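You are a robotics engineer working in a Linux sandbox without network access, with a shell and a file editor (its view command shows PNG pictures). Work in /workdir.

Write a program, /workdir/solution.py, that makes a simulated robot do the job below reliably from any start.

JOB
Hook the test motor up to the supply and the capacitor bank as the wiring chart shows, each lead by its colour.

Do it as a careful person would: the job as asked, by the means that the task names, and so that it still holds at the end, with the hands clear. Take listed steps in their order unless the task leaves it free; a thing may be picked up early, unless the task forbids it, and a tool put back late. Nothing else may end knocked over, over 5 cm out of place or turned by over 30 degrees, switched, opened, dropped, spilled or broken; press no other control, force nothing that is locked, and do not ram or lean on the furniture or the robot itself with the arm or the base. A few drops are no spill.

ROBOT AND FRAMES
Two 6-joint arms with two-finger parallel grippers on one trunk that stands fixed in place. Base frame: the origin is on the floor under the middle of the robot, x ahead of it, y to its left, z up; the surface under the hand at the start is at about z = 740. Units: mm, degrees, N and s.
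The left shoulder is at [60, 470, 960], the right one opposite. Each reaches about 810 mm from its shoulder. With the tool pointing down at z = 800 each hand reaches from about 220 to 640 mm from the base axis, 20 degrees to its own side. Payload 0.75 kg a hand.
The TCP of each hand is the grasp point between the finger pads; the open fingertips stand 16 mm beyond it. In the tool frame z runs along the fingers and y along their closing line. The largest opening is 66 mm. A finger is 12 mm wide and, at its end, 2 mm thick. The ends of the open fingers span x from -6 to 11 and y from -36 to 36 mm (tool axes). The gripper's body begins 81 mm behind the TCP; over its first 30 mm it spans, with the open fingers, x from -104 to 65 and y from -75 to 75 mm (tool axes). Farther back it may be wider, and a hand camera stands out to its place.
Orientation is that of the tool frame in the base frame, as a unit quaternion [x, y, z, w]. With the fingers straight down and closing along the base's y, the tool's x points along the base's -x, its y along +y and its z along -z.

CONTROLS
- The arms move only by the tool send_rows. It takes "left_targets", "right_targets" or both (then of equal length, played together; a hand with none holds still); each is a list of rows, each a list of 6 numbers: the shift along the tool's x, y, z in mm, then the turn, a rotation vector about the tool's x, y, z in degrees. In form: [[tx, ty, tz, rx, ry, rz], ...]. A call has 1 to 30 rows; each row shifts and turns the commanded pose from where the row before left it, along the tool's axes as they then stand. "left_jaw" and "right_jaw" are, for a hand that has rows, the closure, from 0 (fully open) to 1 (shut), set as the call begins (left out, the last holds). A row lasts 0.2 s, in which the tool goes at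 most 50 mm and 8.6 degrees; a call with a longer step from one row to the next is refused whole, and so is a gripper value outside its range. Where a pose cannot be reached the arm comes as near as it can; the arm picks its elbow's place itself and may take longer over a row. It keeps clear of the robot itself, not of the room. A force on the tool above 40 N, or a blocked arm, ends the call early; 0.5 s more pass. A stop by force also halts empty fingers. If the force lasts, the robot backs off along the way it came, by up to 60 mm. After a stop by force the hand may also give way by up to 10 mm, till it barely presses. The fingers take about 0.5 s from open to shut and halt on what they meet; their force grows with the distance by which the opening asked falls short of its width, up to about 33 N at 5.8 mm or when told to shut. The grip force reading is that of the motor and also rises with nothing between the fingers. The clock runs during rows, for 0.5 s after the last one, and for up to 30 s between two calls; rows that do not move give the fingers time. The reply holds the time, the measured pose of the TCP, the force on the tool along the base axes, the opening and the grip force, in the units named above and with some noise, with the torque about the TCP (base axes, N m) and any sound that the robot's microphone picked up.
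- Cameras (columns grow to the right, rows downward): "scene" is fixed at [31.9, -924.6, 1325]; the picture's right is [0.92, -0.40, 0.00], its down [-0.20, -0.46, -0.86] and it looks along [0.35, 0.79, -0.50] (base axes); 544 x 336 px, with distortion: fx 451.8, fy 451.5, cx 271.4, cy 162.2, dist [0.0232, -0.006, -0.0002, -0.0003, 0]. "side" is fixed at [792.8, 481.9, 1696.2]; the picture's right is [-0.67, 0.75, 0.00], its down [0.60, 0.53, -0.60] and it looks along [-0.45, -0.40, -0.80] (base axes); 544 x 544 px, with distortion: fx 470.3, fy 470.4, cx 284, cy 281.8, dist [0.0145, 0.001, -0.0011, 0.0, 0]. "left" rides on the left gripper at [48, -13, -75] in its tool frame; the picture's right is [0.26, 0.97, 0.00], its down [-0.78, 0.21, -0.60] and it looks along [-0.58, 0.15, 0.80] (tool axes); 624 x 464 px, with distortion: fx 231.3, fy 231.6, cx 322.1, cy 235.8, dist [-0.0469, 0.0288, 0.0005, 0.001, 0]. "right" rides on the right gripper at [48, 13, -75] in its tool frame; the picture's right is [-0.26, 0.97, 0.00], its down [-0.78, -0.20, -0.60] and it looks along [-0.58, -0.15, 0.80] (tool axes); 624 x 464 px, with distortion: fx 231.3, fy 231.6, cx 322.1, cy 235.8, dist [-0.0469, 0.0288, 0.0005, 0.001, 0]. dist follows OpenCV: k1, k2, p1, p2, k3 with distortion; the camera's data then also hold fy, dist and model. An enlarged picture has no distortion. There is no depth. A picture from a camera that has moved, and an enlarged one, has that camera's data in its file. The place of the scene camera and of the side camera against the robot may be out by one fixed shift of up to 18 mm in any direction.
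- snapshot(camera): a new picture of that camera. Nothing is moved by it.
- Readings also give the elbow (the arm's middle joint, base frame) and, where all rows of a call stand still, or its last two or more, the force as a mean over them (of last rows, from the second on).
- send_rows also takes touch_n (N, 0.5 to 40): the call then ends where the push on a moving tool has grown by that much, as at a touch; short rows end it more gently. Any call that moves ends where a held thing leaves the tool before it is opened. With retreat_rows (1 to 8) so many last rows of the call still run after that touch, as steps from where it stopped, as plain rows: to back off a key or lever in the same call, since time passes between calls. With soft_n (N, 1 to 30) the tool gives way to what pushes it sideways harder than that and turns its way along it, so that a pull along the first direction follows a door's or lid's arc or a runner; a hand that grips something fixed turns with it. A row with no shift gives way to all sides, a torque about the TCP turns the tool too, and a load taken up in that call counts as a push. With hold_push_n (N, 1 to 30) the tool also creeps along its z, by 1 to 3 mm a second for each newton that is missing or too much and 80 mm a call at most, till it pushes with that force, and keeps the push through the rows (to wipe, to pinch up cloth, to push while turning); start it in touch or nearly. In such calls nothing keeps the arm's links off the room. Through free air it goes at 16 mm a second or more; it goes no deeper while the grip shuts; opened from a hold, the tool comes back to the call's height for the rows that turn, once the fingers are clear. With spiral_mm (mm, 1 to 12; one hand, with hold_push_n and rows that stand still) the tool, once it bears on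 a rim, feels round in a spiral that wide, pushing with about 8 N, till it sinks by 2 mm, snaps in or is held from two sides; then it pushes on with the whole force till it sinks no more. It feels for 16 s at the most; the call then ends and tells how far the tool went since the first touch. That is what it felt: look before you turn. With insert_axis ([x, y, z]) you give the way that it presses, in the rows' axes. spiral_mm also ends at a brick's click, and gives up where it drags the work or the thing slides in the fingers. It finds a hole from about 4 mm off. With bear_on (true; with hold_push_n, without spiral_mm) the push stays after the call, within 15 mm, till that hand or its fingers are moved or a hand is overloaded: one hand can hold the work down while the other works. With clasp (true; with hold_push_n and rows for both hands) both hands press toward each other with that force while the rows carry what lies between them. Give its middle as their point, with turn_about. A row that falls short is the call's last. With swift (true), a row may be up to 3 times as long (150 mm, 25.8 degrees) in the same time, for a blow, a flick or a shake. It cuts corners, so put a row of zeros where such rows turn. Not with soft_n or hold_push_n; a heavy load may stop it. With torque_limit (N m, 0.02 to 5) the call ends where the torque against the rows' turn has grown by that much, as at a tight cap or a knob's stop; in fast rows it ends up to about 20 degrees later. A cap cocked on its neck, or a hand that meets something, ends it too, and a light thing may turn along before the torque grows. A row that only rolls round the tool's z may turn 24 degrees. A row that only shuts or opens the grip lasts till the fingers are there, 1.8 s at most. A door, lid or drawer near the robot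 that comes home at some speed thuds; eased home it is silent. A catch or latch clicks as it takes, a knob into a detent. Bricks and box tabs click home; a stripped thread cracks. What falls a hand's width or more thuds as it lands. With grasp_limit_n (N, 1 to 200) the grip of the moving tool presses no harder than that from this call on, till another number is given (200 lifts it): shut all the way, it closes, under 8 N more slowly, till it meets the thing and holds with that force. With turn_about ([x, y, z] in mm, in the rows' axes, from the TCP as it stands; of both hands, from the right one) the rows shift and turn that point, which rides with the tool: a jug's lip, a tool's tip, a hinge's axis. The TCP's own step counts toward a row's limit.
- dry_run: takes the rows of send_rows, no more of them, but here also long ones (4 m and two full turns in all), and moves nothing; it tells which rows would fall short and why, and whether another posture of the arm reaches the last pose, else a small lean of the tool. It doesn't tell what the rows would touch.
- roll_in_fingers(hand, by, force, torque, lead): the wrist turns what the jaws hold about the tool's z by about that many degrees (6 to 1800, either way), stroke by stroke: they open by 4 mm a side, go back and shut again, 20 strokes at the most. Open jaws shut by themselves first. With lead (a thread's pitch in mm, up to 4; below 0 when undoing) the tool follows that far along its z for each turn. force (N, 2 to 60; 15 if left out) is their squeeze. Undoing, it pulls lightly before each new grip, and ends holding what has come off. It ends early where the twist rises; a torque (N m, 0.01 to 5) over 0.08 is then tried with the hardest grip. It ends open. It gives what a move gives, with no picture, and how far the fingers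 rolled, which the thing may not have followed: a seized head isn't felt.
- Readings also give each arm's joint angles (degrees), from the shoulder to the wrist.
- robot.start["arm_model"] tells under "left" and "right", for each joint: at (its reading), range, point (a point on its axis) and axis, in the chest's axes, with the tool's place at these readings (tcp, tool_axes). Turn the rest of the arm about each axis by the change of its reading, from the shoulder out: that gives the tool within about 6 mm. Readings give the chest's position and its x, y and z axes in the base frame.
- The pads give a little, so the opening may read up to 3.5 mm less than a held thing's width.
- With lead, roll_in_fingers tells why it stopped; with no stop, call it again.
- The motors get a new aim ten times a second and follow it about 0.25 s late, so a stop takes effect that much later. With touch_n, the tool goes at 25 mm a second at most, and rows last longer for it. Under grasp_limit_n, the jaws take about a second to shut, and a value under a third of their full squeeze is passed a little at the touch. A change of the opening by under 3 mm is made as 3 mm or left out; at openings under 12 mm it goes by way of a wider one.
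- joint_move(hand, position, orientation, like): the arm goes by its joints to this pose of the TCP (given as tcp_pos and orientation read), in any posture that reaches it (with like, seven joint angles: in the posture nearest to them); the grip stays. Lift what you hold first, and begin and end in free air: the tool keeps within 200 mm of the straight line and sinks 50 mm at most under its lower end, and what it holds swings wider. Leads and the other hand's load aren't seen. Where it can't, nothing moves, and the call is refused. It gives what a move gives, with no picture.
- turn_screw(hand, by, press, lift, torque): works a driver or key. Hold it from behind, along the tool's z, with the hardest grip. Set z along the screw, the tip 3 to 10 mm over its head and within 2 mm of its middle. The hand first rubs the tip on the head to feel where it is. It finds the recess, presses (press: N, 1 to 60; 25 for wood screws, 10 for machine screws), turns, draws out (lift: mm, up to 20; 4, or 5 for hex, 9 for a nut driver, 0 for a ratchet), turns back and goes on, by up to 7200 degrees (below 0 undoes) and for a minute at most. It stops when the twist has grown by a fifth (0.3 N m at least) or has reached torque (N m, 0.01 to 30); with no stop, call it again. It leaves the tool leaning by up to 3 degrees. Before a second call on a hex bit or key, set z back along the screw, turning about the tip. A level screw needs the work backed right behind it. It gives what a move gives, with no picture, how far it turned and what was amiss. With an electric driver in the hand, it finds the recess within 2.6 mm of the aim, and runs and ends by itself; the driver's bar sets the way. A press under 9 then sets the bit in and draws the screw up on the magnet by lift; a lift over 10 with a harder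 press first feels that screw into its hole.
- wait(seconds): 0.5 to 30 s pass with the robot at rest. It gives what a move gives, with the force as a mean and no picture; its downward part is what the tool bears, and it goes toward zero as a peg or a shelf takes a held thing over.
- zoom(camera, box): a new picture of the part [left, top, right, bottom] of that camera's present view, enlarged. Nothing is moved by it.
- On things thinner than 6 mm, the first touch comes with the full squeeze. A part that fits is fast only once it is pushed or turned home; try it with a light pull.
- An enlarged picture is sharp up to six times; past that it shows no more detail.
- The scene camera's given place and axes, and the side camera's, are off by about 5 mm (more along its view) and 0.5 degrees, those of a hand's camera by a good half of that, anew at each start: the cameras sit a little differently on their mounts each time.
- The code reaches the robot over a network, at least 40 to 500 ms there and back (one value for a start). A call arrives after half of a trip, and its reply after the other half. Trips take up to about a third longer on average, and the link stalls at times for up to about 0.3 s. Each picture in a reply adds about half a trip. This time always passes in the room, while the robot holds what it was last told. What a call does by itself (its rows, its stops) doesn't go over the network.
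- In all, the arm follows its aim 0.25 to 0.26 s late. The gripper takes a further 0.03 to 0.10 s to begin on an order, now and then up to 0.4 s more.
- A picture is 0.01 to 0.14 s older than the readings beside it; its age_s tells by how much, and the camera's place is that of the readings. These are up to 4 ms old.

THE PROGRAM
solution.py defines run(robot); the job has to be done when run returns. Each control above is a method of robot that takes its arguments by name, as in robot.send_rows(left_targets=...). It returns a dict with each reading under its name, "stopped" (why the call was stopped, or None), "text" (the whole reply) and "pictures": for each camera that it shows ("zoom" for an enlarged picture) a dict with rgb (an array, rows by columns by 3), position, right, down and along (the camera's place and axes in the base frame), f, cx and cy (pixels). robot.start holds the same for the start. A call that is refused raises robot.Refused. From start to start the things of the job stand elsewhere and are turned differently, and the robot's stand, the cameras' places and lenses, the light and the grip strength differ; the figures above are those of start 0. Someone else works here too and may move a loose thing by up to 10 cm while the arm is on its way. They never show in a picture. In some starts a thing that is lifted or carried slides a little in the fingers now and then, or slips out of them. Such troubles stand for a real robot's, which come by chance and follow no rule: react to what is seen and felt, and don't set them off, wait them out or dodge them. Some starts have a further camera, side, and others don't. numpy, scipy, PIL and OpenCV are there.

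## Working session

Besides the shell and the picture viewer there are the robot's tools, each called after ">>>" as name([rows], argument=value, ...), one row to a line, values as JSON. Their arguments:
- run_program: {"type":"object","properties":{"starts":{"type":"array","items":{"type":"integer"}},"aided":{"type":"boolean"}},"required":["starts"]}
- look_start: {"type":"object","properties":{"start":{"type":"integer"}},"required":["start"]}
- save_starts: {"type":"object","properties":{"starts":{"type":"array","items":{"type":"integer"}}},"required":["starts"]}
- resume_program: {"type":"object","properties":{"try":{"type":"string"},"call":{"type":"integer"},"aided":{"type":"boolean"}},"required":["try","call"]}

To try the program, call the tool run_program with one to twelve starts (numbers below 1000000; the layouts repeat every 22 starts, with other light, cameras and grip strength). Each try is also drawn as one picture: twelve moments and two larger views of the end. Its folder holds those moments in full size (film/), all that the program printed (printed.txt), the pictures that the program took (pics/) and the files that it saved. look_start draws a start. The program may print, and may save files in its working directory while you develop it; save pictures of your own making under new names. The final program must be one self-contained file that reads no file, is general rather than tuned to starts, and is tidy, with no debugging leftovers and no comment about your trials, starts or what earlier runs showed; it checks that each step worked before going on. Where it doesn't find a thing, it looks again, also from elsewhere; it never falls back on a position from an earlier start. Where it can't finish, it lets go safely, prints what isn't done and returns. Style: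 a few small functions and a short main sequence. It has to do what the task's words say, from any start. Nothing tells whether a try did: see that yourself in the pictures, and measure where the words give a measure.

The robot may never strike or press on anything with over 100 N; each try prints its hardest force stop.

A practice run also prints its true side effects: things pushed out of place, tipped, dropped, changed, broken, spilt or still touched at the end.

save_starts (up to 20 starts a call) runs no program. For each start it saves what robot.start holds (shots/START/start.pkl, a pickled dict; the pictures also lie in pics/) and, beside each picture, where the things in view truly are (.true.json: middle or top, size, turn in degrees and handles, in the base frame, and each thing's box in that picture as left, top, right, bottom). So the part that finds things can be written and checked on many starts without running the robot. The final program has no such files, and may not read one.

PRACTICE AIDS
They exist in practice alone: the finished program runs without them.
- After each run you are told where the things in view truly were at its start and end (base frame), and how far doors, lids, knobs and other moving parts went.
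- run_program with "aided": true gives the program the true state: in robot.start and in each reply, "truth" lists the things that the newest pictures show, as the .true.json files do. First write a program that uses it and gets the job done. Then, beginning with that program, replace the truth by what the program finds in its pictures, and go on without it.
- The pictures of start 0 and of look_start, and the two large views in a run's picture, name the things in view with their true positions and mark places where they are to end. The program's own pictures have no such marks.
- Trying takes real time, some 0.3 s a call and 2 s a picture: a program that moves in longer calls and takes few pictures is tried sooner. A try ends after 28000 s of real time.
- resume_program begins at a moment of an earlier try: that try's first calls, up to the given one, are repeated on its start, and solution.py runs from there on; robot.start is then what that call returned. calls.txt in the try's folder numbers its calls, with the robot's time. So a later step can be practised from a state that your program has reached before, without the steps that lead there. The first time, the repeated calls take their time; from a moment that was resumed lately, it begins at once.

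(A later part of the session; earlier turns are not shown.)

```bash
cd /workdir && ls && wc -l src/*.py && cat mk.sh && cat exp/e12.py && cat exp/hook.py
```

```text
R.pkl
U2.pkl
__pycache__
brief.sh
cal.pkl
col.py
crp.py
dev.py
edit.py
exp
fing.py
geo.py
held.pkl
ins.sh
lay.py
mk.sh
mkheld.py
mock.py
mont.py
obs.pkl
ortho.py
ov.py
pics
plugs.pkl
runs
shots
show.py
solution.py
src
src_015
src_016
src_020
src_021
src_022
src_024
src_old
start0
t1.py
t10.py
t11.py
t12.py
t13.py
t14.py
t15.py
t16.py
t17.py
t18.py
t19.py
t2.py
t20.py
t21.py
t22.py
t23.py
t24.py
t25.py
t26.py
t27.py
t28.py
t29.py
t3.py
t30.py
t31.py
t32.py
t33.py
t34.py
t35.py
t36.py
t37.py
t38.py
t39.py
t4.py
t40.py
t41.py
t42.py
t43.py
t44.py
t45.py
t46.py
t47.py
t48.py
t49.py
t5.py
t50.py
t51.py
t52.py
t53.py
t54.py
t55.py
t56.py
t57.py
t58.py
t6.py
t60.py
t61.py
t62.py
t63.py
t64.py
t65.py
t66.py
t67.py
t68.py
t7.py
t8.py
t9.py
tips.pkl
v
  107 src/a_geom.py
  151 src/b_view.py
  174 src/c_find.py
   48 src/d_panel.py
  230 src/e_arm.py
  175 src/f_bench.py
  145 src/g_plan.py
   85 src/h_search.py
  360 src/i_act.py
  124 src/j_main.py
 1599 total
#!/bin/bash
cd /workdir; cat src/[a-y]_*.py exp/hook.py "$@" > solution.py; python3 -m py_compile solution.py
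def run(robot):
    bench,lead=auto_restore(robot)
    connect(bench,lead)
    robot.wait(seconds=20); side_view('released')

# ---- dev hooks
import pickle,sys,os,time
np.set_printoptions(precision=1,suppress=True,linewidth=200)
_log=open('log.txt','w',buffering=1); _views=[]; _state={'calls':0,'bench':None,'robot':None}
def log(*a): print(*[round(float(x),2) if isinstance(x,(float,np.floating)) else x for x in a],file=_log)
_look=Arm.look
def _look2(self,*a,**k):
    v=_look(self,*a,**k); os.makedirs('views',exist_ok=True); v.n=len(_views); b=_state['bench']; f=sys._getframe(1)
    pic=dict(v.picture); pic['rgb']=cv2.imencode('.png',pic['rgb'])[1]
    pickle.dump(dict(pic=pic,camera=v.camera,hand=v.hand,gap=v.gap,tint=v.tint,arm=self.name,q=self.joints,cmd=self.command,mount=self.mount,clock=self.reply['clock'],args=a,
        truth=_state.get('truth'),held=self.held,meant=self.meant,panel=b and b.panel,filled=b and dict(b.filled),caller=f.f_code.co_name,loc={k:x for k,x in f.f_locals.items() if isinstance(x,(str,np.ndarray,int,float))}),open('views/%03d.pkl'%v.n,'wb')); _views.append(1)
    return v
Arm.look=_look2
class _Count:
    def __init__(s,r): s.r=r; s.start=r.start; s.Refused=r.Refused
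    def __getattr__(s,n):
        f=getattr(s.r,n)
        def g(**k):
            _state['calls']+=1; r=f(**k)
            if 'truth' in r: _state['truth']=r['truth']
            if r.get('stopped'): log('  !! stopped',n,r['stopped'].split('):')[-1][:60],sys._getframe(3).f_code.co_name)
            for l in r.get('text','').splitlines():
                if not l.startswith(('left','right','chest','clock','scene','side','zoom','force stops','stopped','heard')) and 'stops so far' not in l and l.strip() and n not in('snapshot','zoom'): log('  ..',l[:200])
            return r
        return g
_ainit=Arm.__init__
def _ainit2(self,robot,name):
    if _state['robot'] is None: _state['robot']=_Count(robot)
    _ainit(self,_state['robot'],name)
Arm.__init__=_ainit2
_binit=Bench.__init__
def _binit2(self,*a): _binit(self,*a); _state['bench']=self
Bench.__init__=_binit2
def checkpoint(tag):
    b=_state['bench']; r=_state['robot'].wait(seconds=0.5); log('CHECKPOINT',tag,'call',_state['calls'],'clock',r['clock'],'view',len(_views))
    pickle.dump((_state['calls'],{k:v for k,v in b.__dict__.items() if k!='arms'},{n:{k:v for k,v in a.__dict__.items() if k!='robot'} for n,a in b.arms.items()}),open('cp_%d.pkl'%_state['calls'],'wb'))
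def restore(robot,path):
    _state['calls'],B,A=pickle.load(open(path,'rb')); _state['robot']=_Count(robot); arms={}
    for n,d in A.items(): a=arms[n]=Arm.__new__(Arm); a.__dict__.update(d); a.robot=_state['robot']
    b=Bench(arms); b.__dict__.update(B); return b
def overview(tag=''):
    r=_state['robot']; b=_state['bench']; cam='side' if 'side' in r.start.get('pictures',{}) or 'side' in _state.get('cams',()) else 'scene'
    p=r.start['pictures'].get(cam)
    if p is None: return
    v=View(p); c=v.project(place(b.panel,(0,0,0))); h=v.pixels_per_mm(b.panel[:3,3])*330
    im=r.zoom(camera=cam,box=[int(max(c[0]-h,0)),int(max(c[1]-h*.85,0)),int(min(c[0]+h,v.size[0])),int(min(c[1]+h*.75,v.size[1]))])['pictures']['zoom']['rgb']
    os.makedirs('over',exist_ok=True); cv2.imwrite('over/%04d_%s.jpg'%(_state['calls'],tag.replace(' ','')),im[...,::-1])
def side_view(tag):
    r=_state['robot']; cam='side' if 'side' in r.start.get('pictures',{}) or 'side' in _state.get('cams',()) else 'scene'
    os.makedirs('over',exist_ok=True); im=r.snapshot(camera=cam)['pictures'][cam]['rgb']; cv2.imwrite('over/%04d_%s.jpg'%(_state['calls'],tag),im[...,::-1])
def auto_restore(robot):
    import glob
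    for f in sorted(glob.glob('/workdir/runs/*/log.txt'))[::-1]:
        for l in open(f):
            w=l.split()
            if l.startswith('CHECKPOINT') and abs(float(w[-3])-robot.start['clock'])<0.06:
                p=os.path.dirname(f)+'/cp_%s.pkl'%w[-5]
                if not os.path.exists(p): continue
                A=pickle.load(open(p,'rb'))[2]
                if norm(A['left']['read_pose'][:3,3]-robot.start['left_tcp_pos'])>5: continue
                b=restore(robot,p); log('restored',p); _state['cams']=('side',) if os.path.exists(os.path.dirname(f)+'/pics/000_side.png') else ()
                return b,next(x for x in b.leads if x.colour==w[1])
```

```bash
cd /workdir && cat src/e_arm.py src/f_bench.py src/g_plan.py
```

```text
# How far each joint comes to rest from its command (degrees), and its stiffness (N m per radian).
SAG = np.array([0.0, 1.0, 0.4, 0.0, 0.2, 0.0])
SLACK = np.array([0.08, 0.55, 0.27, 0.0, 0.1, 0.0])
STIFFNESS = np.array([60.0, 230.0, 250.0, 70.0, 135.0, 30.0])


class Arm:
    """One arm with its camera. Joint angles are as read; poses are true ones, once the arm is calibrated."""

    def __init__(self, robot, name):
        self.robot, self.name, self.side = robot, name, 1 if name == "left" else -1
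        model = robot.start["arm_model"][name]
        shoulder, elbow, wrist = (np.array(model["point"][k]) for k in (1, 3, 5))
        self.shoulder = shoulder + np.round(robot.start["chest position"])
        self.upper, self.fore, self.reach = norm(elbow - shoulder), norm(wrist - elbow), norm(model["tcp"] - wrist)
        self.crook = np.degrees(np.arccos((elbow - shoulder)[2] / self.upper)) * np.sign(
            (elbow - shoulder)[:2] @ (wrist - shoulder)[:2]) - model["at"][1]
        self.low, self.high = np.delete(np.array(model["range"]), 2, 0).T
        self.high[2] = 159  # folded further, the forearm would meet the upper arm
        self.errors, self.tint, self.heard = np.zeros(12), None, ""
        self.held, self.meant = None, None  # a plug's pose in the tool frame, as last seen and as the grip was meant
        self.firm = False  # whether the grip is one for plugging in
        self.read(robot.start)
        self.command = self.joints - SAG
        self.lens = robot.start["pictures"][name]
        self.given_mount = inv(self.read_pose) @ camera_pose(self.lens)

    def read(self, reply):
        name = self.name
        self.read_pose = frame(Rotation.from_quat(reply[name + "_orientation"]).as_matrix(), reply[name + "_tcp_pos"])
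        self.joints = self.sharpen(np.delete(np.array(reply[name + "_joint angles"], float), 2), self.read_pose)
        self.gap = reply[name + "_finger_gap"]
        self.force = np.array(reply.get(name + "_mean force", reply[name + "_wrist_force"]))
        self.heard += "".join(line for line in reply["text"].splitlines() if line.startswith("heard"))
        self.reply = reply

    @property
    def pose(self):
        return self.forward(self.joints)

    @property
    def mount(self):
        return self.given_mount @ twist(self.errors[6:])

    def chain(self, q):
        s = -self.side
        base = shift(self.shoulder) @ turn("z", s * q[0])
        elbow = base @ turn("y", q[1] + self.crook) @ shift(0, 0, self.upper) @ turn("y", q[2] - self.crook)
        wrist = elbow @ shift(0, 0, self.fore) @ turn("z", s * q[3]) @ turn("y", q[4]) @ turn("z", s * q[5])
        return wrist @ shift(0, 0, self.reach)

    def forward(self, q):
        return self.chain(q + self.errors[:6])

    def jacobian(self, q, point=np.eye(4)):
        """How a frame that rides on the tool shifts and turns along its own axes, per degree of each joint."""
        back = inv(self.chain(q) @ point)
        return np.array([untwist(back @ self.chain(q + 0.01 * e) @ point) for e in np.eye(6)]).T / 0.01

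    def sharpen(self, q, pose):
        """Rounded joint angles, refined by the pose that was read with them."""
        slope = self.jacobian(q)
        return q + np.linalg.solve(slope.T @ slope + np.eye(6), slope.T @ untwist(inv(self.chain(q)) @ pose))

    def solve(self, pose, way=1):
        """The joint angles for a pose with the wrist bent forward (1) or back (-1), whether or not the arm can take them."""
        x, y, z = pose[:3, 3] - pose[:3, 2] * self.reach - self.shoulder
        far, s = np.clip(norm((x, y, z)), 120, self.upper + self.fore - 0.1), -self.side
        waist, slope = azimuth((x, y)), np.degrees(np.arctan2(np.hypot(x, y), z))
        lift = np.degrees(np.arccos((self.upper ** 2 + far ** 2 - self.fore ** 2) / (2 * self.upper * far)))
        drop = np.degrees(np.arccos((self.fore ** 2 + far ** 2 - self.upper ** 2) / (2 * self.fore * far)))
        m = (turn("z", waist) @ turn("y", slope + drop))[:3, :3].T @ pose[:3, :3]
        roll, spin = azimuth(way * m[:, 2]), azimuth(way * m[2] * (-1, 1, 1))
        bend = way * np.degrees(np.arccos(np.clip(m[2, 2], -1, 1)))
        return wrap(np.array([s * waist, slope - lift - self.crook, lift + drop + self.crook, s * roll, bend, s * spin])
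                    - self.errors[:6])

    def postures(self, pose, margin=4, way=1):
        """The joint angles that reach a pose with a margin to all limits, in a list that is empty if there are none."""
        q, far = self.solve(pose, way), norm(pose[:3, 3] - pose[:3, 2] * self.reach - self.shoulder)
        free = min((q - self.low).min(), (self.high - q).min(), abs(q[4]) / 1.5, self.upper + self.fore - far)
        return [q] if free > margin else []

    def toward(self, pose, q=None, point=np.eye(4), weights=(1, 1, 1, 3, 3, 3)):
        """The joint angles near q that bring a frame riding on the tool as close as they can to a pose."""
        q = self.joints if q is None else q
        weights, effort = np.array(weights, float), np.diag([0.1, 0.1, 0.1, 0.3, 0.3, 0.3]) ** 2
        for _ in range(6):
            slope = self.jacobian(q + self.errors[:6], point) * weights[:, None]
            miss = untwist(inv(self.forward(q) @ point) @ pose) * weights
            step = np.linalg.solve(slope.T @ slope + effort, slope.T @ miss)
            q = np.clip(q + step / max(np.abs(step).max() / 15, 1), self.low + 1, self.high - 1)
            if np.abs(step).max() < 0.05:
                break
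        return q

    def displaced(self, q, vector):
        """These joint angles with the tool moved by a vector and the wrist's joints as they are."""
        goal, q = self.forward(q)[:3, 3] + vector, q.copy()
        for _ in range(6):
            pose = self.forward(q)
            slope = pose[:3, :3] @ self.jacobian(q + self.errors[:6])[:3, :3]
            q[:3] += np.linalg.solve(slope.T @ slope + 0.05 * np.eye(3), slope.T @ (goal - pose[:3, 3])).clip(-15, 15)
            q[1:3] = np.clip(q[1:3], (self.low[1] + 4, self.crook + 10), self.high[1:3] - 4)
        return q

    def give(self, point):
        """How far a point that rides on the tool yields for each newton with which it is pushed up."""
        slope = np.degrees((self.pose @ point)[:3, :3] @ self.jacobian(self.joints + self.errors[:6], point)[:3])
        return slope @ (slope[2] / STIFFNESS) / 1000

    def check(self):
        if self.reply["stopped"]:
            self.command = self.joints
            raise Stop(self.reply["stopped"])

    def rows_to(self, end, speed):
        """How many rows it takes to bring the command to these joint angles."""
        line = np.linspace(self.command, end, 9)
        steps = np.array([untwist(inv(self.chain(a)) @ self.chain(b)) for a, b in zip(line, line[1:])])
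        return 1 + int(8 * max(norm(steps[:, :3], axis=1).max() / speed * 5, norm(steps[:, 3:], axis=1).max() / 8,
                               np.abs(line[1] - line[0]).max() / 12))

    def commands(self, path):
        """The commands for a path; in the last, each joint is told to go on by what will hold it back."""
        way = path[-1] - (path[-2] if len(path) > 1 else self.joints)
        last = np.where((np.abs(way) < 0.04) & (len(path) == 1), self.command, path[-1] - SAG + np.sign(way) * SLACK)
        return [q - SAG for q in path[:-1]] + [last]

    def move(self, *path, speed=200):
        """Goes through some postures; as rows may stick where the wrist is straight, it passes there by the joints."""
        way = np.sign(path[-1][4])
        if min(-way * self.joints[4], way * path[-1][4]) > 20:
            before, (beyond, *path) = ([q for q in path if side * q[4] > 8] for side in (-way, way))
            if before:
                move({self: before}, speed)
            self.swing(beyond)
        if path:
            move({self: path}, speed)

    def note_lag(self, before):
        """Brings the remembered command in line with where the free arm has come to rest."""
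        way, lag = self.joints - before, self.joints - self.command - SAG
        self.command = self.joints - SAG - np.where(np.abs(way) > 0.1, -np.sign(way) * SLACK, lag.clip(-SLACK, SLACK))

    def swing(self, q):
        """Goes to these joint angles by the joints, whichever way the wrist is bent."""
        pose, before = self.chain(q - SAG), self.joints
        try:
            self.read(self.robot.joint_move(hand=self.name, position=pose[:3, 3].tolist(), like=np.insert(q, 2, 0).tolist(),
                                            orientation=Rotation.from_matrix(pose[:3, :3]).as_quat().tolist()))
        except self.robot.Refused as refusal:
            raise Setback(refusal) from None
        self.check()
        self.command = q - SAG
        self.note_lag(before)

    def settle(self, pose, point=np.eye(4), within=1.0, speed=80, tries=4):
        """Brings a frame that rides on the tool to a nearby pose; gives the distance that is left."""
        for _ in range(tries):
            self.move(self.toward(pose, point=point), speed=speed)
            miss = norm((self.pose @ point - pose)[:3, 3])
            if miss < within:
                break
        return miss

    def bear(self, force, aim, point=np.eye(4)):
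        """One step toward pushing with a force at a frame that rides on the tool, which is kept turned like the aim."""
        pose, slope = self.pose @ point, self.jacobian(self.joints + self.errors[:6], point)
        torque = np.degrees(slope[:3].T @ pose[:3, :3].T @ (force + self.force)) / 1000
        tilt = untwist(inv(pose) @ aim) * (0, 0, 0, 0.8, 0.8, 0.8)
        upright = np.linalg.solve(slope.T @ slope + 0.03 * np.eye(6), slope.T @ tilt)
        with suppress(Setback):
            drive({self: [self.command + np.degrees(torque / STIFFNESS) + upright]}, speed=30)

    def grip(self, gap):
        self.held, self.firm = None, False
        for _ in range(3):
            with suppress(Setback):
                return send({self: np.zeros((3, 6))}, **{self.name + "_jaw": 1 - gap / 66})
        raise Setback("the fingers are held up")

    def look(self, point=None, width=None):
        """A picture from the hand's camera; with a point, enlarged to so many mm around it."""
        if point is None:
            picture = self.robot.snapshot(camera=self.name)["pictures"][self.name]
        else:
            whole = View(self.lens, self.pose @ self.mount)
            half = whole.size * np.clip(width * whole.pixels_per_mm(point) / whole.size[1], 1 / 6, 1) / 2
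            middle = np.clip(whole.project(point), half, whole.size - half)
            box = np.r_[middle - half, middle + half].round().astype(int).tolist()
            picture = self.robot.zoom(camera=self.name, box=box)["pictures"]["zoom"]
        self.joints = self.sharpen(self.joints, camera_pose(picture) @ inv(self.given_mount))
        return View(picture, self.pose @ self.mount, self.pose, self.gap, self.tint)


def send(rows, **options):
    """Plays rows on one arm or on both."""
    reply = next(iter(rows)).robot.send_rows(**{arm.name + "_targets": rows[arm].tolist() for arm in rows}, **options)
    for arm in rows:
        arm.read(reply)
        if reply["stopped"]:
            arm.command = arm.joints
    arm.check()


def drive(commands, speed):
    """Takes each arm's command through its joint angles, the arms keeping in step."""
    rows = {arm: [] for arm in commands}
    for ends in zip(*commands.values()):
        count = max(arm.rows_to(end, speed) for arm, end in zip(commands, ends))
        for arm, end in zip(commands, ends):
            poses = [arm.chain(q) for q in np.linspace(arm.command, end, count + 1)]
            rows[arm] += [untwist(inv(a) @ b) for a, b in zip(poses, poses[1:])]
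            arm.command = end
    for parts in zip(*(np.array_split(steps, (len(steps) + 27) // 28) for steps in rows.values())):
        send({arm: np.vstack([part, np.zeros((2, 6))]) for arm, part in zip(rows, parts)})


def move(paths, speed):
    """Takes each arm through its postures in free air."""
    before = {arm: path[-2] if len(path) > 1 else arm.joints for arm, path in paths.items()}
    drive({arm: arm.commands(path) for arm, path in paths.items()}, speed)
    for arm, path in paths.items():
        arm.note_lag(before[arm])
        if np.abs((arm.joints - path[-1]) * (1, 1, 1, 1, 3, 1)).max() > 60:
            log('  flipped', arm.joints, path[-1])
            arm.swing(path[-1])


def hand_pose(heading, lean):
    """The hand pointing down and leaning toward a heading, with its camera on that side."""
    return turn("z", heading) @ turn("y", 180 - lean) @ turn("z", 180)


def hand_points(gap):
    """Points on the outside of the hand, in the tool frame."""
    levels = ((16.5, -5.5, 1.5), (-2, -9, 9), (-20, -13, 17), (-33, -15, 30), (-50, -22, 33), (-70, -22, 33))
    finger = np.vstack([block((6, back), (gap / 2, gap / 2 + thick), (z,)) for z, back, thick in levels])
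    return np.vstack([finger, finger * (1, -1, 1), block((40, 52, 64), (-26, 0, 26), (-64, -80, -100)),
                      block((-25, 25), range(-75, 76, 15), (-78, -111)),
                      *(block((x,), (-24, 0, 24), (z,)) for x, z in ((-55, -84), (-80, -86), (-104, -92), (-115, -117), (-78, -136))),
                      block((-32, 32), (-32, 32), (-140, -170, -200, -230))])


def platform_distance(points):
    return np.maximum(points[..., 0] - 172, points[..., 2] - 832)


class Bench:
    """What is known of the bench: where the panel stands, and which sockets hold a plug."""

    def __init__(self, arms):
        self.arms, self.panel, self.sightings, self.chart_front = arms, None, [], {1: 205.0, -1: 205.0}
        self.filled, self.unsure = {}, set()  # the yaw of the plug in each socket, and where it may not be home

    @property
    def table(self):
        return self.panel[2, 3] - BOX_HEIGHT

    def other(self, arm):
        return next(other for other in self.arms.values() if other is not arm)

    def solids(self, cords=0):
        """The lower and upper corners of all that stands on the bench, in the panel's frame."""
        floor = -BOX_HEIGHT
        solids = [((-67, y - 69, floor), (35, y + 69, z)) for y, z, _ in BOXES.values()]
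        solids += [((75, -65, floor), (202, 65, -43)), ((35, -55, floor), (100, 0, -25)), ((88, -48, floor), (186, 48, 100))]
        for side, front in self.chart_front.items():
            y = sorted((0, 265 * side))
            solids += [((front + 0.5 * max(top - 90, 0), y[0], floor), (600, y[1], top)) for top in (90, 170, 250, 330)]
        solids += [(SOCKETS[name] - (8 + cords, 8 + cords, 0), SOCKETS[name] + (8 + cords, 8 + cords, 38 + cords))
                   for name in self.filled]
        return np.array(solids, float)

    def distance(self, points, cords=0):
        """How far each point is from the things on the bench and from the robot's own platform."""
        solids, local = self.solids(cords), place(inv(self.panel), points)[..., None, :]
        outside = np.maximum(solids[:, 0] - local, local - solids[:, 1])
        things = (norm(outside.clip(0), axis=-1) + outside.max(-1).clip(None, 0)).min(-1)
        return np.minimum(things, platform_distance(points))

    def floor(self, point):
        """The height of what a thing at this place would lie on."""
        at = place(inv(self.panel), point)[:2]
        tops = [high[2] for low, high in self.solids()[:6] if np.all(low[:2] < at) and np.all(at < high[:2])]
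        return self.panel[2, 3] + max(tops, default=-BOX_HEIGHT)

    def note_free(self, point):
        """Takes the chart's stand to begin only behind a point at which a plug lies."""
        x, y, _ = place(inv(self.panel), point)
        if abs(y) < 290:
            self.chart_front[np.sign(y)] = max(self.chart_front[np.sign(y)], x + 45)

    def within(self, point):
        x, y, _ = place(inv(self.panel), point)
        return -230 < x < 300 and abs(y) < 680

    def room(self, pose, gap, cords=0):
        """The room that is left round a hand at this pose; the fingertips may reach the table."""
        local = hand_points(gap)
        points = place(pose, local) + 10 * UP * (local[:, 2:] > 0)
        above = np.where(local[:, 2] > -30, np.inf, points[:, 2] - self.table)
        return (np.minimum(self.distance(points, cords), above) - 0.04 * norm(local, axis=1)).min()

    def path_room(self, arm, path, gap, cords=0):
        poses = [arm.forward(q) for a, b in zip(path, path[1:])
                 for q in np.linspace(a, b, int(np.abs((b - a) * (3, 3, 3, 1, 1, 1)).max() / 8) + 2)[1:]]
        return min(min(self.room(pose, gap, cords), pose[2, 3] - self.table) for pose in poses)

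    def sight_panel(self, arm, view, doubt):
        """Finds the panel in a picture, near where it is expected, and learns from it; tells whether it could."""
        guess = search_panel(view, self.panel, np.array([3, 3, 3, 1, 1, 1]) * doubt)
        fits = [fit_shape([view], SOCKET_RINGS, guess @ shift(x, y, 0), np.array([4, 4, 4, 1.5, 1.5, 1.5]) * doubt,
                          dark_edge, (3.5, 2.5, 1.5, 0.7)) for x, y in product((0, -40, 40), (0, -42, 42))]
        (_, rival), (pose, shares) = sorted(fits, key=lambda fit: (fit[1] > 0.7).sum())[-2:]
        centres = np.array(list(SOCKETS.values()))[shares > 0.7]
        log('  sight', arm.name, view.n, len(centres), (rival > 0.7).sum())
        if len(centres) < max(8, (rival > 0.7).sum() + 2):
            return False
        rays = place(inv(view.camera) @ pose, centres)
        self.sightings.append((arm.name, arm.joints, centres, rays / norm(rays, axis=1)[:, None]))
        if self.calibrate() < 0.6:
            return True
        log('  dropped')
        self.sightings.pop()
        self.calibrate()
        return False

    def calibrate(self):
        """Finds the joints' offsets, the cameras' seats and the panel's place that agree with all sightings."""
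        spread = np.r_[np.tile([1.2, 0.5, 0.7, 3, 2.5, 3, 2.5, 2.5, 2.5, 0.3, 0.3, 0.3], 2), 50, 50, 2, 5]
        prior = np.r_[np.zeros(24), self.panel[:2, 3], PANEL_Z, 0]

        def misses(x):
            self.arms["left"].errors, self.arms["right"].errors = x[:12], x[12:24]
            self.panel = shift(x[24:27]) @ turn("z", x[27])
            cameras = [self.arms[name].forward(q) @ self.arms[name].mount for name, q, _, _ in self.sightings]
            seen = [place(inv(camera) @ self.panel, s[2]) for camera, s in zip(cameras, self.sightings)]
            return np.concatenate([(x - prior) / spread] + [(at / norm(at, axis=1)[:, None] - s[3]).ravel() / 0.004
                                                            for at, s in zip(seen, self.sightings)])

        start = np.r_[self.arms["left"].errors, self.arms["right"].errors, self.panel[:3, 3], azimuth(self.panel[:, 0])]
        best = least_squares(misses, start, x_scale=spread, loss="soft_l1", f_scale=2, ftol=1e-4, max_nfev=30).x
        return np.sqrt(np.mean(misses(best) ** 2))


def viewpoints(bench, arm, target, distance, turns):
    """Clear postures from which the camera has the target in the open part of its picture, the nearest first."""
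    found = []
    for heading, lean in turns:
        pose = hand_pose(heading, lean)
        pose[:3, 3] = target - place(pose, arm.mount[:3, 3] + distance * np.array([-0.31, 0.06 * arm.side, 0.95]))
        if pose[2, 3] > bench.table + 60 and bench.room(pose, 66, cords=40) > 25:
            found += arm.postures(pose, margin=8)
    return sorted(found, key=lambda q: np.abs(q - arm.joints).sum())


def home(arm):
    return arm.solve(shift(280, 540 * arm.side, 1040) @ hand_pose(180, 0))


def travel(bench, arm, goal):
    """Takes the empty hand to a posture, over whatever is in the way."""
    start = arm.joints
    up, down = (arm.displaced(q, UP * max(bench.table + 220 - arm.forward(q)[2, 3], 0)) for q in (start, goal))
    enough = min(25, *(bench.room(arm.forward(q), arm.gap, cords=30) - 1 for q in (start, goal)))
    raised = [np.r_[q[0], home(arm)[1:3], q[3:]] for q in (up, down)]
    path = max(([up, down, goal], [up, *raised, down, goal]),
               key=lambda path: min(bench.path_room(arm, [start, *path], arm.gap, cords=30), enough))
    arm.move(*path, speed=240)


def calibrate_arm(bench, arm):
    """Shows the panel to a hand's camera from a round of viewpoints; tells whether it was seen often enough."""
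    seen = 0
    for heading, lean, distance in CALIBRATION_VIEWS:
        turns = [((heading + change) * arm.side, lean) for change in (0, -20, 20)]
        for q in viewpoints(bench, arm, place(bench.panel, (-20, 80 * arm.side, 0)), distance, turns)[:1]:
            travel(bench, arm, q)
            seen += bench.sight_panel(arm, arm.look(), doubt=3 if seen < 3 else 1)
    travel(bench, arm, home(arm))
    return seen >= 4


def get_bearings(bench):
    """Finds the panel, and calibrates both arms on it."""
    for arm in bench.arms.values():
        arm.move(home(arm))
        view = arm.look()
        ground = top_view(view, view.tones, (280, 560 * arm.side - 260), (420, 560 * arm.side + 260), TABLE_Z, 0.2)[0]
        arm.tint = np.median(ground.reshape(-1, 3), axis=0)
    for x, arm in product((330, 390), bench.arms.values()):
        arm.move(arm.solve(shift(x, 110 * arm.side, 1100) @ hand_pose(180, -10)))
        bench.panel, bench.sightings = spot_panel(arm.look()), []
        log('panel', untwist(bench.panel))
        if calibrate_arm(bench, arm) and calibrate_arm(bench, bench.other(arm)):
            return
    raise Setback("the sockets are not in sight")


CALIBRATION_VIEWS = [(-160, 10, 270), (-160, -15, 220), (-100, 20, 230), (-60, 45, 260), (-20, 20, 200),
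                     (20, 40, 240), (70, 10, 220), (140, -10, 260)]


# Lean of the hand toward the cord, turn about the vertical and lean to the side.
GRIPS = list(product((35, 28), (8, -8), (0,))) + list(product((35, 28, 15, 0, -20, -35), (0,), (0, 12, -12, 26, -26)))
CATCH = shift(0, 0, -3.5) @ turn("y", 41 - 90) @ shift(0, 0, -6)  # the hand's pose in the frame of a hanging plug
LONGEST = 460.0  # how far one plug of a long lead hangs under the other


def opening(roll=0):
    """How wide the fingers come down on a plug; a hand that leans to the side would else reach over it."""
    return 28 - abs(roll) / 4


def hand_on_plug(lean, yaw=0, roll=0):
    """The hand's pose in the frame of a lying plug, with the fingertips just down on what the plug lies on."""
    pose = shift(0, 0, -3) @ turn("x", yaw) @ turn("z", roll) @ turn("y", lean - 90) @ shift(0, 0, -11.5)
    tips = place(pose, block((-5.5, 5.5), (-opening(roll) / 2, opening(roll) / 2), (16.5,)))
    return shift(-6.5 - tips[:, 0].min(), 0, 0) @ pose


def levelled(plug):
    """A plug's pose without its roll, and without a slope that is too slight to matter."""
    slope = np.degrees(np.arcsin(plug[2, 2]))
    return lying(plug[:3, 3], azimuth(plug[:, 2])) @ turn("y", slope if abs(slope) > 12 else 0)


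def seated(bench, socket, yaw=0.0):
    """A plug's pose in a socket; at no yaw its x is toward the robot."""
    return bench.panel @ shift(SOCKETS[socket]) @ turn("z", yaw) @ turn("y", 180) @ shift(0, 0, -14)


def ease(bench, arm, q, gap):
    """How comfortable a posture is: 0 at best, and less the nearer it is to a thing or to a limit of the arm."""
    room = bench.room(arm.forward(q), gap)
    limits = min((q - arm.low).min(), (arm.high - q).min(), q[4] - 3, q[2] - arm.crook - 12)
    return -np.inf if room < 0 else min(room - 12, 0) + min(limits - 15, 0)


def plugging_way(bench, arm, socket, held):
    """The best way to have a plug in a socket, as (ease, posture, yaw)."""
    best = (-np.inf, None, None)
    for yaw in range(-70, 71, 10):
        hand = seated(bench, socket, yaw) @ inv(held)
        sinking = platform_distance(place(shift(-40 * UP) @ hand, hand_points(12))).min()  # a push aims that much lower
        for q, above in product(arm.postures(hand), arm.postures(shift(25 * UP) @ hand)):
            if np.abs(q - above).max() < 40:
                score = ease(bench, arm, q, 24) - abs(yaw) / 16 + min(sinking - 12, 0)
                best = max(best, (score, q, yaw), key=lambda way: way[0])
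    return best


def taking_ways(bench, plug):
    """Ways to take a lying plug; best are those in which it can be plugged in without a change of grip."""
    ways = []
    for arm, (lean, yaw, roll) in product(bench.arms.values(), GRIPS):
        for q in arm.postures(plug @ hand_on_plug(lean, yaw, roll)):
            score = ease(bench, arm, q, opening(roll)) - abs(yaw) / 3 - roll ** 2 / 42
            score += (lean - 35) / 2 if lean >= 28 else -18 - abs(lean - 15) / 8
            ways.append(SimpleNamespace(score=score, arm=arm, plug=plug, grip=(lean, yaw, roll), posture=q))
    return [way for way in ways if way.score > -np.inf]


def meeting_place(bench, giver, lead):
    """Where the lower plug of a raised lead is to hang: over the bare strip in front of the boxes, and anew after a setback."""
    y, z = [(50, 180), (20, 200), (80, 175), (0, 180), (60, 215)][lead.setbacks % 5]
    return np.array([place(bench.panel, (-120, 0, 0))[0], y * giver.side, bench.table + z])


def leeway(arm, lead, ahead, aside, up):
    """A step from one plug of a lead toward an arm's side, shortened for a short lead."""
    return np.array([ahead, aside * arm.side, up]) * min((lead.hang - 130) / 350, 1)


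def hanging(arm, position):
    """The pose of a plug that hangs pin down, facing an arm's side."""
    return shift(position) @ turn("z", -90 * arm.side) @ turn("y", 180)


def following(arm, plug):
    """A hanging plug's pose, turned only as far as a hand from the side can turn after it."""
    plain = hanging(arm, plug[:3, 3])
    turns = Rotation.from_matrix((inv(plain) @ plug)[:3, :3]).as_euler("XYZ", degrees=True)
    turns[2] = wrap(4 * turns[2]) / 4
    x, y, z = (turns - turns.clip((-3, -6, -3), (3, 0, 3))).clip((-45, -33, -28), (45, 2, 28))
    return plain @ turn("x", x) @ turn("y", y) @ turn("z", z)


def awkwardness(arm, plug):
    """By how many degrees a hand would fall short of following a hanging plug's tilt."""
    return np.degrees(norm(following(arm, plug)[:3, 2] - plug[:3, 2]))


def facing_posture(arm, position):
    """The posture in which a hand points to the other's side and has a plug that hangs at a position in its fingers."""
    return arm.toward(hanging(arm, position) @ CATCH, np.array([40.0, 20, 110, 50, 45, -80]))


def raised_posture(bench, arm, lead, facing=0):
    """The posture in which the held plug stands pin up, with the other end of its lead at the meeting place.

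    The hand is turned by facing from ahead toward the other's side, and rolled so that coming down will not twist the cord.
    """
    top = shift(meeting_place(bench, arm, lead) + lead.hang * UP) @ turn("z", 180 - facing * arm.side) @ shift(18, 0, 0)
    for tilt, way in product((0, 20, -20, 40, -40, 60), (1, -1)):
        for q in arm.postures(top @ turn("y", tilt) @ inv(arm.held), way=way):
            if q[3] + q[5] < 0:
                return q
    raise Setback("the lead cannot be raised")


def upright(arm, q, position):
    """The posture with the fingers about straight down at a position and the hand rolled as in another posture."""
    down = arm.solve(shift(position) @ hand_pose(180, 0))
    down[2] = min(down[2], arm.high[2] - 4)
    down[3:] = 0, np.clip(180 - down[1] - down[2], 15, 120), np.clip(q[3] + q[5], -170, 170)
    return arm.displaced(down, position - arm.forward(down)[:3, 3])


def straight_path(arm, goal):
    """Postures that turn the wrist evenly on a straight way to a goal."""
    a, b = arm.pose[:3, 3], arm.forward(goal)[:3, 3]
    steps = [(arm.joints + share * (goal - arm.joints), a + share * (b - a)) for share in np.linspace(0, 1, 7)[1:-1]]
    return [arm.displaced(q, point - arm.forward(q)[:3, 3]) for q, point in steps] + [goal]


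def wiring_order(bench, chart):
    """The colours in an order that leaves the hands most room: the rear row of sockets before the front row."""
    def comfort(order):
        before, scores = dict(bench.filled), []
        for colour in order:
            for arm, socket in share_out(bench, chart[colour]).items():
                scores.append(plugging_way(bench, arm, socket, inv(CATCH))[0])
                bench.filled[socket] = 0
        bench.filled = before
        return -sum(score ** 2 for score in scores)

    rows = [[colour for colour in chart if (SOCKETS[chart[colour][1]][0] < 0) == front] for front in (False, True)]
    return [colour for row in rows for colour in max(permutations(row), key=comfort)]


def share_out(bench, sockets):
    """Which arm serves which socket of a lead, the motor's first."""
    outer, inner = sockets
    arm = bench.arms["left" if SOCKETS[outer][1] > 0 else "right"]
    return {bench.other(arm): inner, arm: outer}
```

```bash
cd /workdir && cat src/h_search.py src/j_main.py
```

```text
SURVEYS = [(110, 330), (110, -330), (60, 500), (60, -500), (-130, 200), (-130, -200), (130, 170), (130, -170),
           (-130, 0), (-130, 420), (-130, -420), (0, 130), (0, -130)]


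def send_home(bench, arm):
    if np.abs(arm.joints - home(arm)).max() > 5:
        travel(bench, arm, home(arm))


def look_at(bench, target):
    """Takes the nearer hand to where it sees a point from above, and gives that arm, if either can."""
    for arm in sorted(bench.arms.values(), key=lambda arm: -arm.side * target[1]):
        for q in viewpoints(bench, arm, target, 310, product(range(0, 360, 30), (18, 35)))[:1]:
            send_home(bench, bench.other(arm))
            travel(bench, arm, q)
            return arm


def move_across(bench, arm, spot, first):
    """Takes the hand to where it sees a spot along another line than in a first picture; tells whether it could."""
    for q in viewpoints(bench, arm, spot, 280, product(range(0, 360, 20), (5, 20, 35))):
        if unit(spot - first.camera[:3, 3]) @ unit(spot - (arm.forward(q) @ arm.mount)[:3, 3]) < 0.94:
            travel(bench, arm, q)
            return True
    return False


def loose_view(bench, arm, *close_up):
    """A picture without the plugs that are in their sockets."""
    view = arm.look(*close_up)
    view.hide(PLUG, [seated(bench, *item) for item in bench.filled.items()])
    return view


def crowding(view, colour, plug):
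    """How much of the ground on which the fingers will come down beside a plug is taken by other leads."""
    ground = view.cover([place(plug, block((0,), (-20, 20), (-18, 22)))]) * (1 - view.cover([place(plug, 1.3 * BODY)]))
    others = np.max([view.likeness(other) for other in CHART if other != colour], axis=0)
    return (others * ground).sum() / (ground.sum() + 1)


def survey(bench, arm, colour, target):
    """The loose plugs of a colour that show from where the hand is, each with how crowded it lies."""
    plugs, sightings, floors = [], [], bench.table + np.arange(0, 73, 8)
    view = loose_view(bench, arm)
    spots = [pose[:3, 3] for _, pose in spot_lying([view], colour, target, 280, floors[:1]) if bench.within(pose[:3, 3])]
    for spot in sorted(spots, key=lambda spot: bench.floor(spot) > bench.table)[:6]:
        view = loose_view(bench, arm, spot, 110)
        if len(sightings) < 3 and spot_lying([view], colour, spot, 45, floors[:1]):
            sightings.append((spot, view))
    for spot, first in sightings:
        if any(norm(spot[:2] - plug[:2, 3]) < 16 for plug, _ in plugs):
            continue
        raised = spot + (first.camera[:3, 3] - spot) * 0.08
        views = [first, loose_view(bench, arm, raised, 130)] if move_across(bench, arm, raised, first) else [first]
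        for score, guess in spot_lying(views, colour, raised, 65, floors[:9 * len(views) - 8])[:6]:
            if all(norm((guess - plug)[:2, 3]) > 16 for plug, _ in plugs):
                plug = measure_lying(views, colour, score, guess)
                if plug is not None and bench.within(plug[:3, 3]) and bench.floor(plug[:3, 3]) < plug[2, 3] + 5:
                    height = plug[2, 3] - bench.floor(plug[:3, 3]) - 7
                    plugs.append((shift(-height * UP * (height < 7)) @ plug, crowding(first, colour, plug)))
    log(' plugs', [(place(inv(bench.panel), p[:3, 3]).round(), round(azimuth(p[:, 2])), round(np.degrees(np.arcsin(p[2, 2]))), round(c, 2)) for p, c in plugs])
    return plugs


def find_lead(bench, lead):
    """Looks round the bench, first where the lead was last, for a way to take it; setbacks vary the choice."""
    targets = [place(bench.panel, (x, y, -BOX_HEIGHT)) for x, y in SURVEYS]
    near = targets[int(SOCKETS[CHART[lead.colour][0]][1] < 0)] if lead.last_seen is None else lead.last_seen
    targets = [near] + [target for target in targets[:2] if norm(target - near) > 80] + targets[2:]
    ways = []
    for k, target in enumerate(targets):
        arm = look_at(bench, target)
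        plugs = [] if arm is None else survey(bench, arm, lead.colour, target)
        for plug, _ in plugs:
            bench.note_free(plug[:3, 3])
        for plug, crowded in plugs:
            ways += [(way.score - 80 * crowded, way) for way in taking_ways(bench, levelled(plug))]
        if ways and max(score for score, _ in ways) > -40 - 5 * k:
            break
    if not ways:
        raise Setback("no plug is in sight and within reach")
    return max(ways, key=lambda item: item[0] + 3 * min(lead.setbacks, 4) * RANDOM.normal())[1]


CHART = {"red": ("230 V", "U1"), "blue": ("N", "U2"), "white": ("TEMP", "TH"), "black": ("COM", "Z1"),
         "green": ("EARTH", "PE"), "yellow": ("20 uF", "Z2")}


def recover(bench):
    """After a setback: backs low hands off, and notes which hand has lost its plug."""
    for arm in bench.arms.values():
        with suppress(Setback):
            if arm.pose[2, 3] < bench.table + 150:
                arm.move(arm.displaced(arm.joints, 30 * UP), speed=60)
        arm.read(arm.robot.wait(seconds=0.5))
        with suppress(Setback):
            if arm.gap < 2:
                arm.grip(opening())


def missing(bench, colour):
    return [socket for socket in CHART[colour] if socket not in bench.filled or socket in bench.unsure]


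def put_down(bench, lead):
    """Empties both hands; a lead that is in no socket is laid beside the boxes, to be taken afresh."""
    holding = sorted((arm for arm in bench.arms.values() if arm.held is not None), key=lambda arm: arm.pose[2, 3])
    for arm in holding:
        if arm is holding[-1] and not bench.filled.keys() & CHART[lead.colour]:
            lead.last_seen = place(bench.panel, (20, 400 * arm.side, -BOX_HEIGHT))
            with suppress(Setback):
                lay(arm, lead.last_seen)
        with suppress(Setback):
            let_go(arm, 40)
            send_home(bench, arm)


def advance(bench, lead):
    """Takes the next step toward having both plugs of a lead in their sockets."""
    sockets = share_out(bench, CHART[lead.colour])
    waiting = [arm for arm, socket in sockets.items() if socket not in bench.filled]
    holding = [arm for arm in waiting if arm.held is not None]
    ready = [arm for arm in holding if can_plug(bench, arm, sockets[arm])]
    unsure = [arm for arm, socket in sockets.items() if socket in bench.unsure]
    if ready == waiting and not unsure:
        plug_in(bench, ready[0], lead, sockets[ready[0]])
    elif len(waiting) < 2:
        arm = (unsure or [bench.other(waiting[0])])[0]
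        if not holding or norm((holding[0].pose - seated(bench, sockets[arm]))[:3, 3]) < 240:
            put_down(bench, lead)
            send_home(bench, bench.other(arm))
        unplug(bench, arm, sockets[arm])
    elif holding and lead.hand_overs < 4:
        lead.hand_overs += 1
        hand_over(bench, lead, (ready or sorted(holding, key=lambda arm: arm.pose[2, 3]))[0])
    else:
        put_down(bench, lead)
        way = find_lead(bench, lead)
        log(' plan', way.score, way.arm.name, way.grip, way.posture)
        lead.last_seen, lead.hand_overs = way.plug[:3, 3], 0
        pick(bench, lead.colour, way)


def connect(bench, lead):
    """Gets both plugs of a lead into their sockets, or lays it down after too many setbacks."""
    limit = lead.setbacks + 10
    for _ in range(40):
        if not missing(bench, lead.colour) or lead.setbacks >= limit:
            break
        checkpoint(lead.colour)
        try:
            advance(bench, lead)
        except Setback as setback:
            log(' setback', setback)
            overview('setback')
            lead.setbacks += 1
            recover(bench)
            if isinstance(setback, Stop):  # the cord may be caught on something
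                put_down(bench, lead)
    overview(lead.colour)
    put_down(bench, lead)


def inspect(bench):
    """Looks at each box along two lines, and takes note of any socket that shows empty along both."""
    for y, z, _ in BOXES.values():
        middle = place(bench.panel, (-20, y, z))
        arm = look_at(bench, middle)
        views = [] if arm is None else [arm.look(middle, 180)]
        if views and move_across(bench, arm, middle, views[0]):
            views.append(arm.look(middle, 180))
            shares = np.min([fit_panel(view, bench.panel)[1] for view in views], axis=0)
            log('  inspect', views[0].n, {s: round(float(share), 2) for s, share in zip(SOCKETS, shares) if share})
            for socket, share in zip(SOCKETS, shares):
                if share > 0.8:
                    bench.filled.pop(socket, None)
                    bench.unsure.discard(socket)


def run(robot):
    bench = Bench({name: Arm(robot, name) for name in ("left", "right")})
    try:
        get_bearings(bench)
        log(untwist(bench.panel), *[a.errors for a in bench.arms.values()])
        leads = [SimpleNamespace(colour=colour, hang=LONGEST, last_seen=None, setbacks=0, hand_overs=0)
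                 for colour in wiring_order(bench, CHART)]
        bench.leads = leads; log([lead.colour for lead in leads])
        wire(bench, leads)
    except Setback as setback:
        print("Stopped:", setback)
    for colour in CHART:
        for socket in missing(bench, colour):
            print(f"Not done: the {colour} lead is not plugged into {socket}.")


def wire(bench, leads):
    for _ in range(3):
        for lead in leads:
            if missing(bench, lead.colour):
                connect(bench, lead)
        with suppress(Setback):
            inspect(bench)
        if not any(missing(bench, lead.colour) for lead in leads):
            break
    for arm in bench.arms.values():
        send_home(bench, arm)
```

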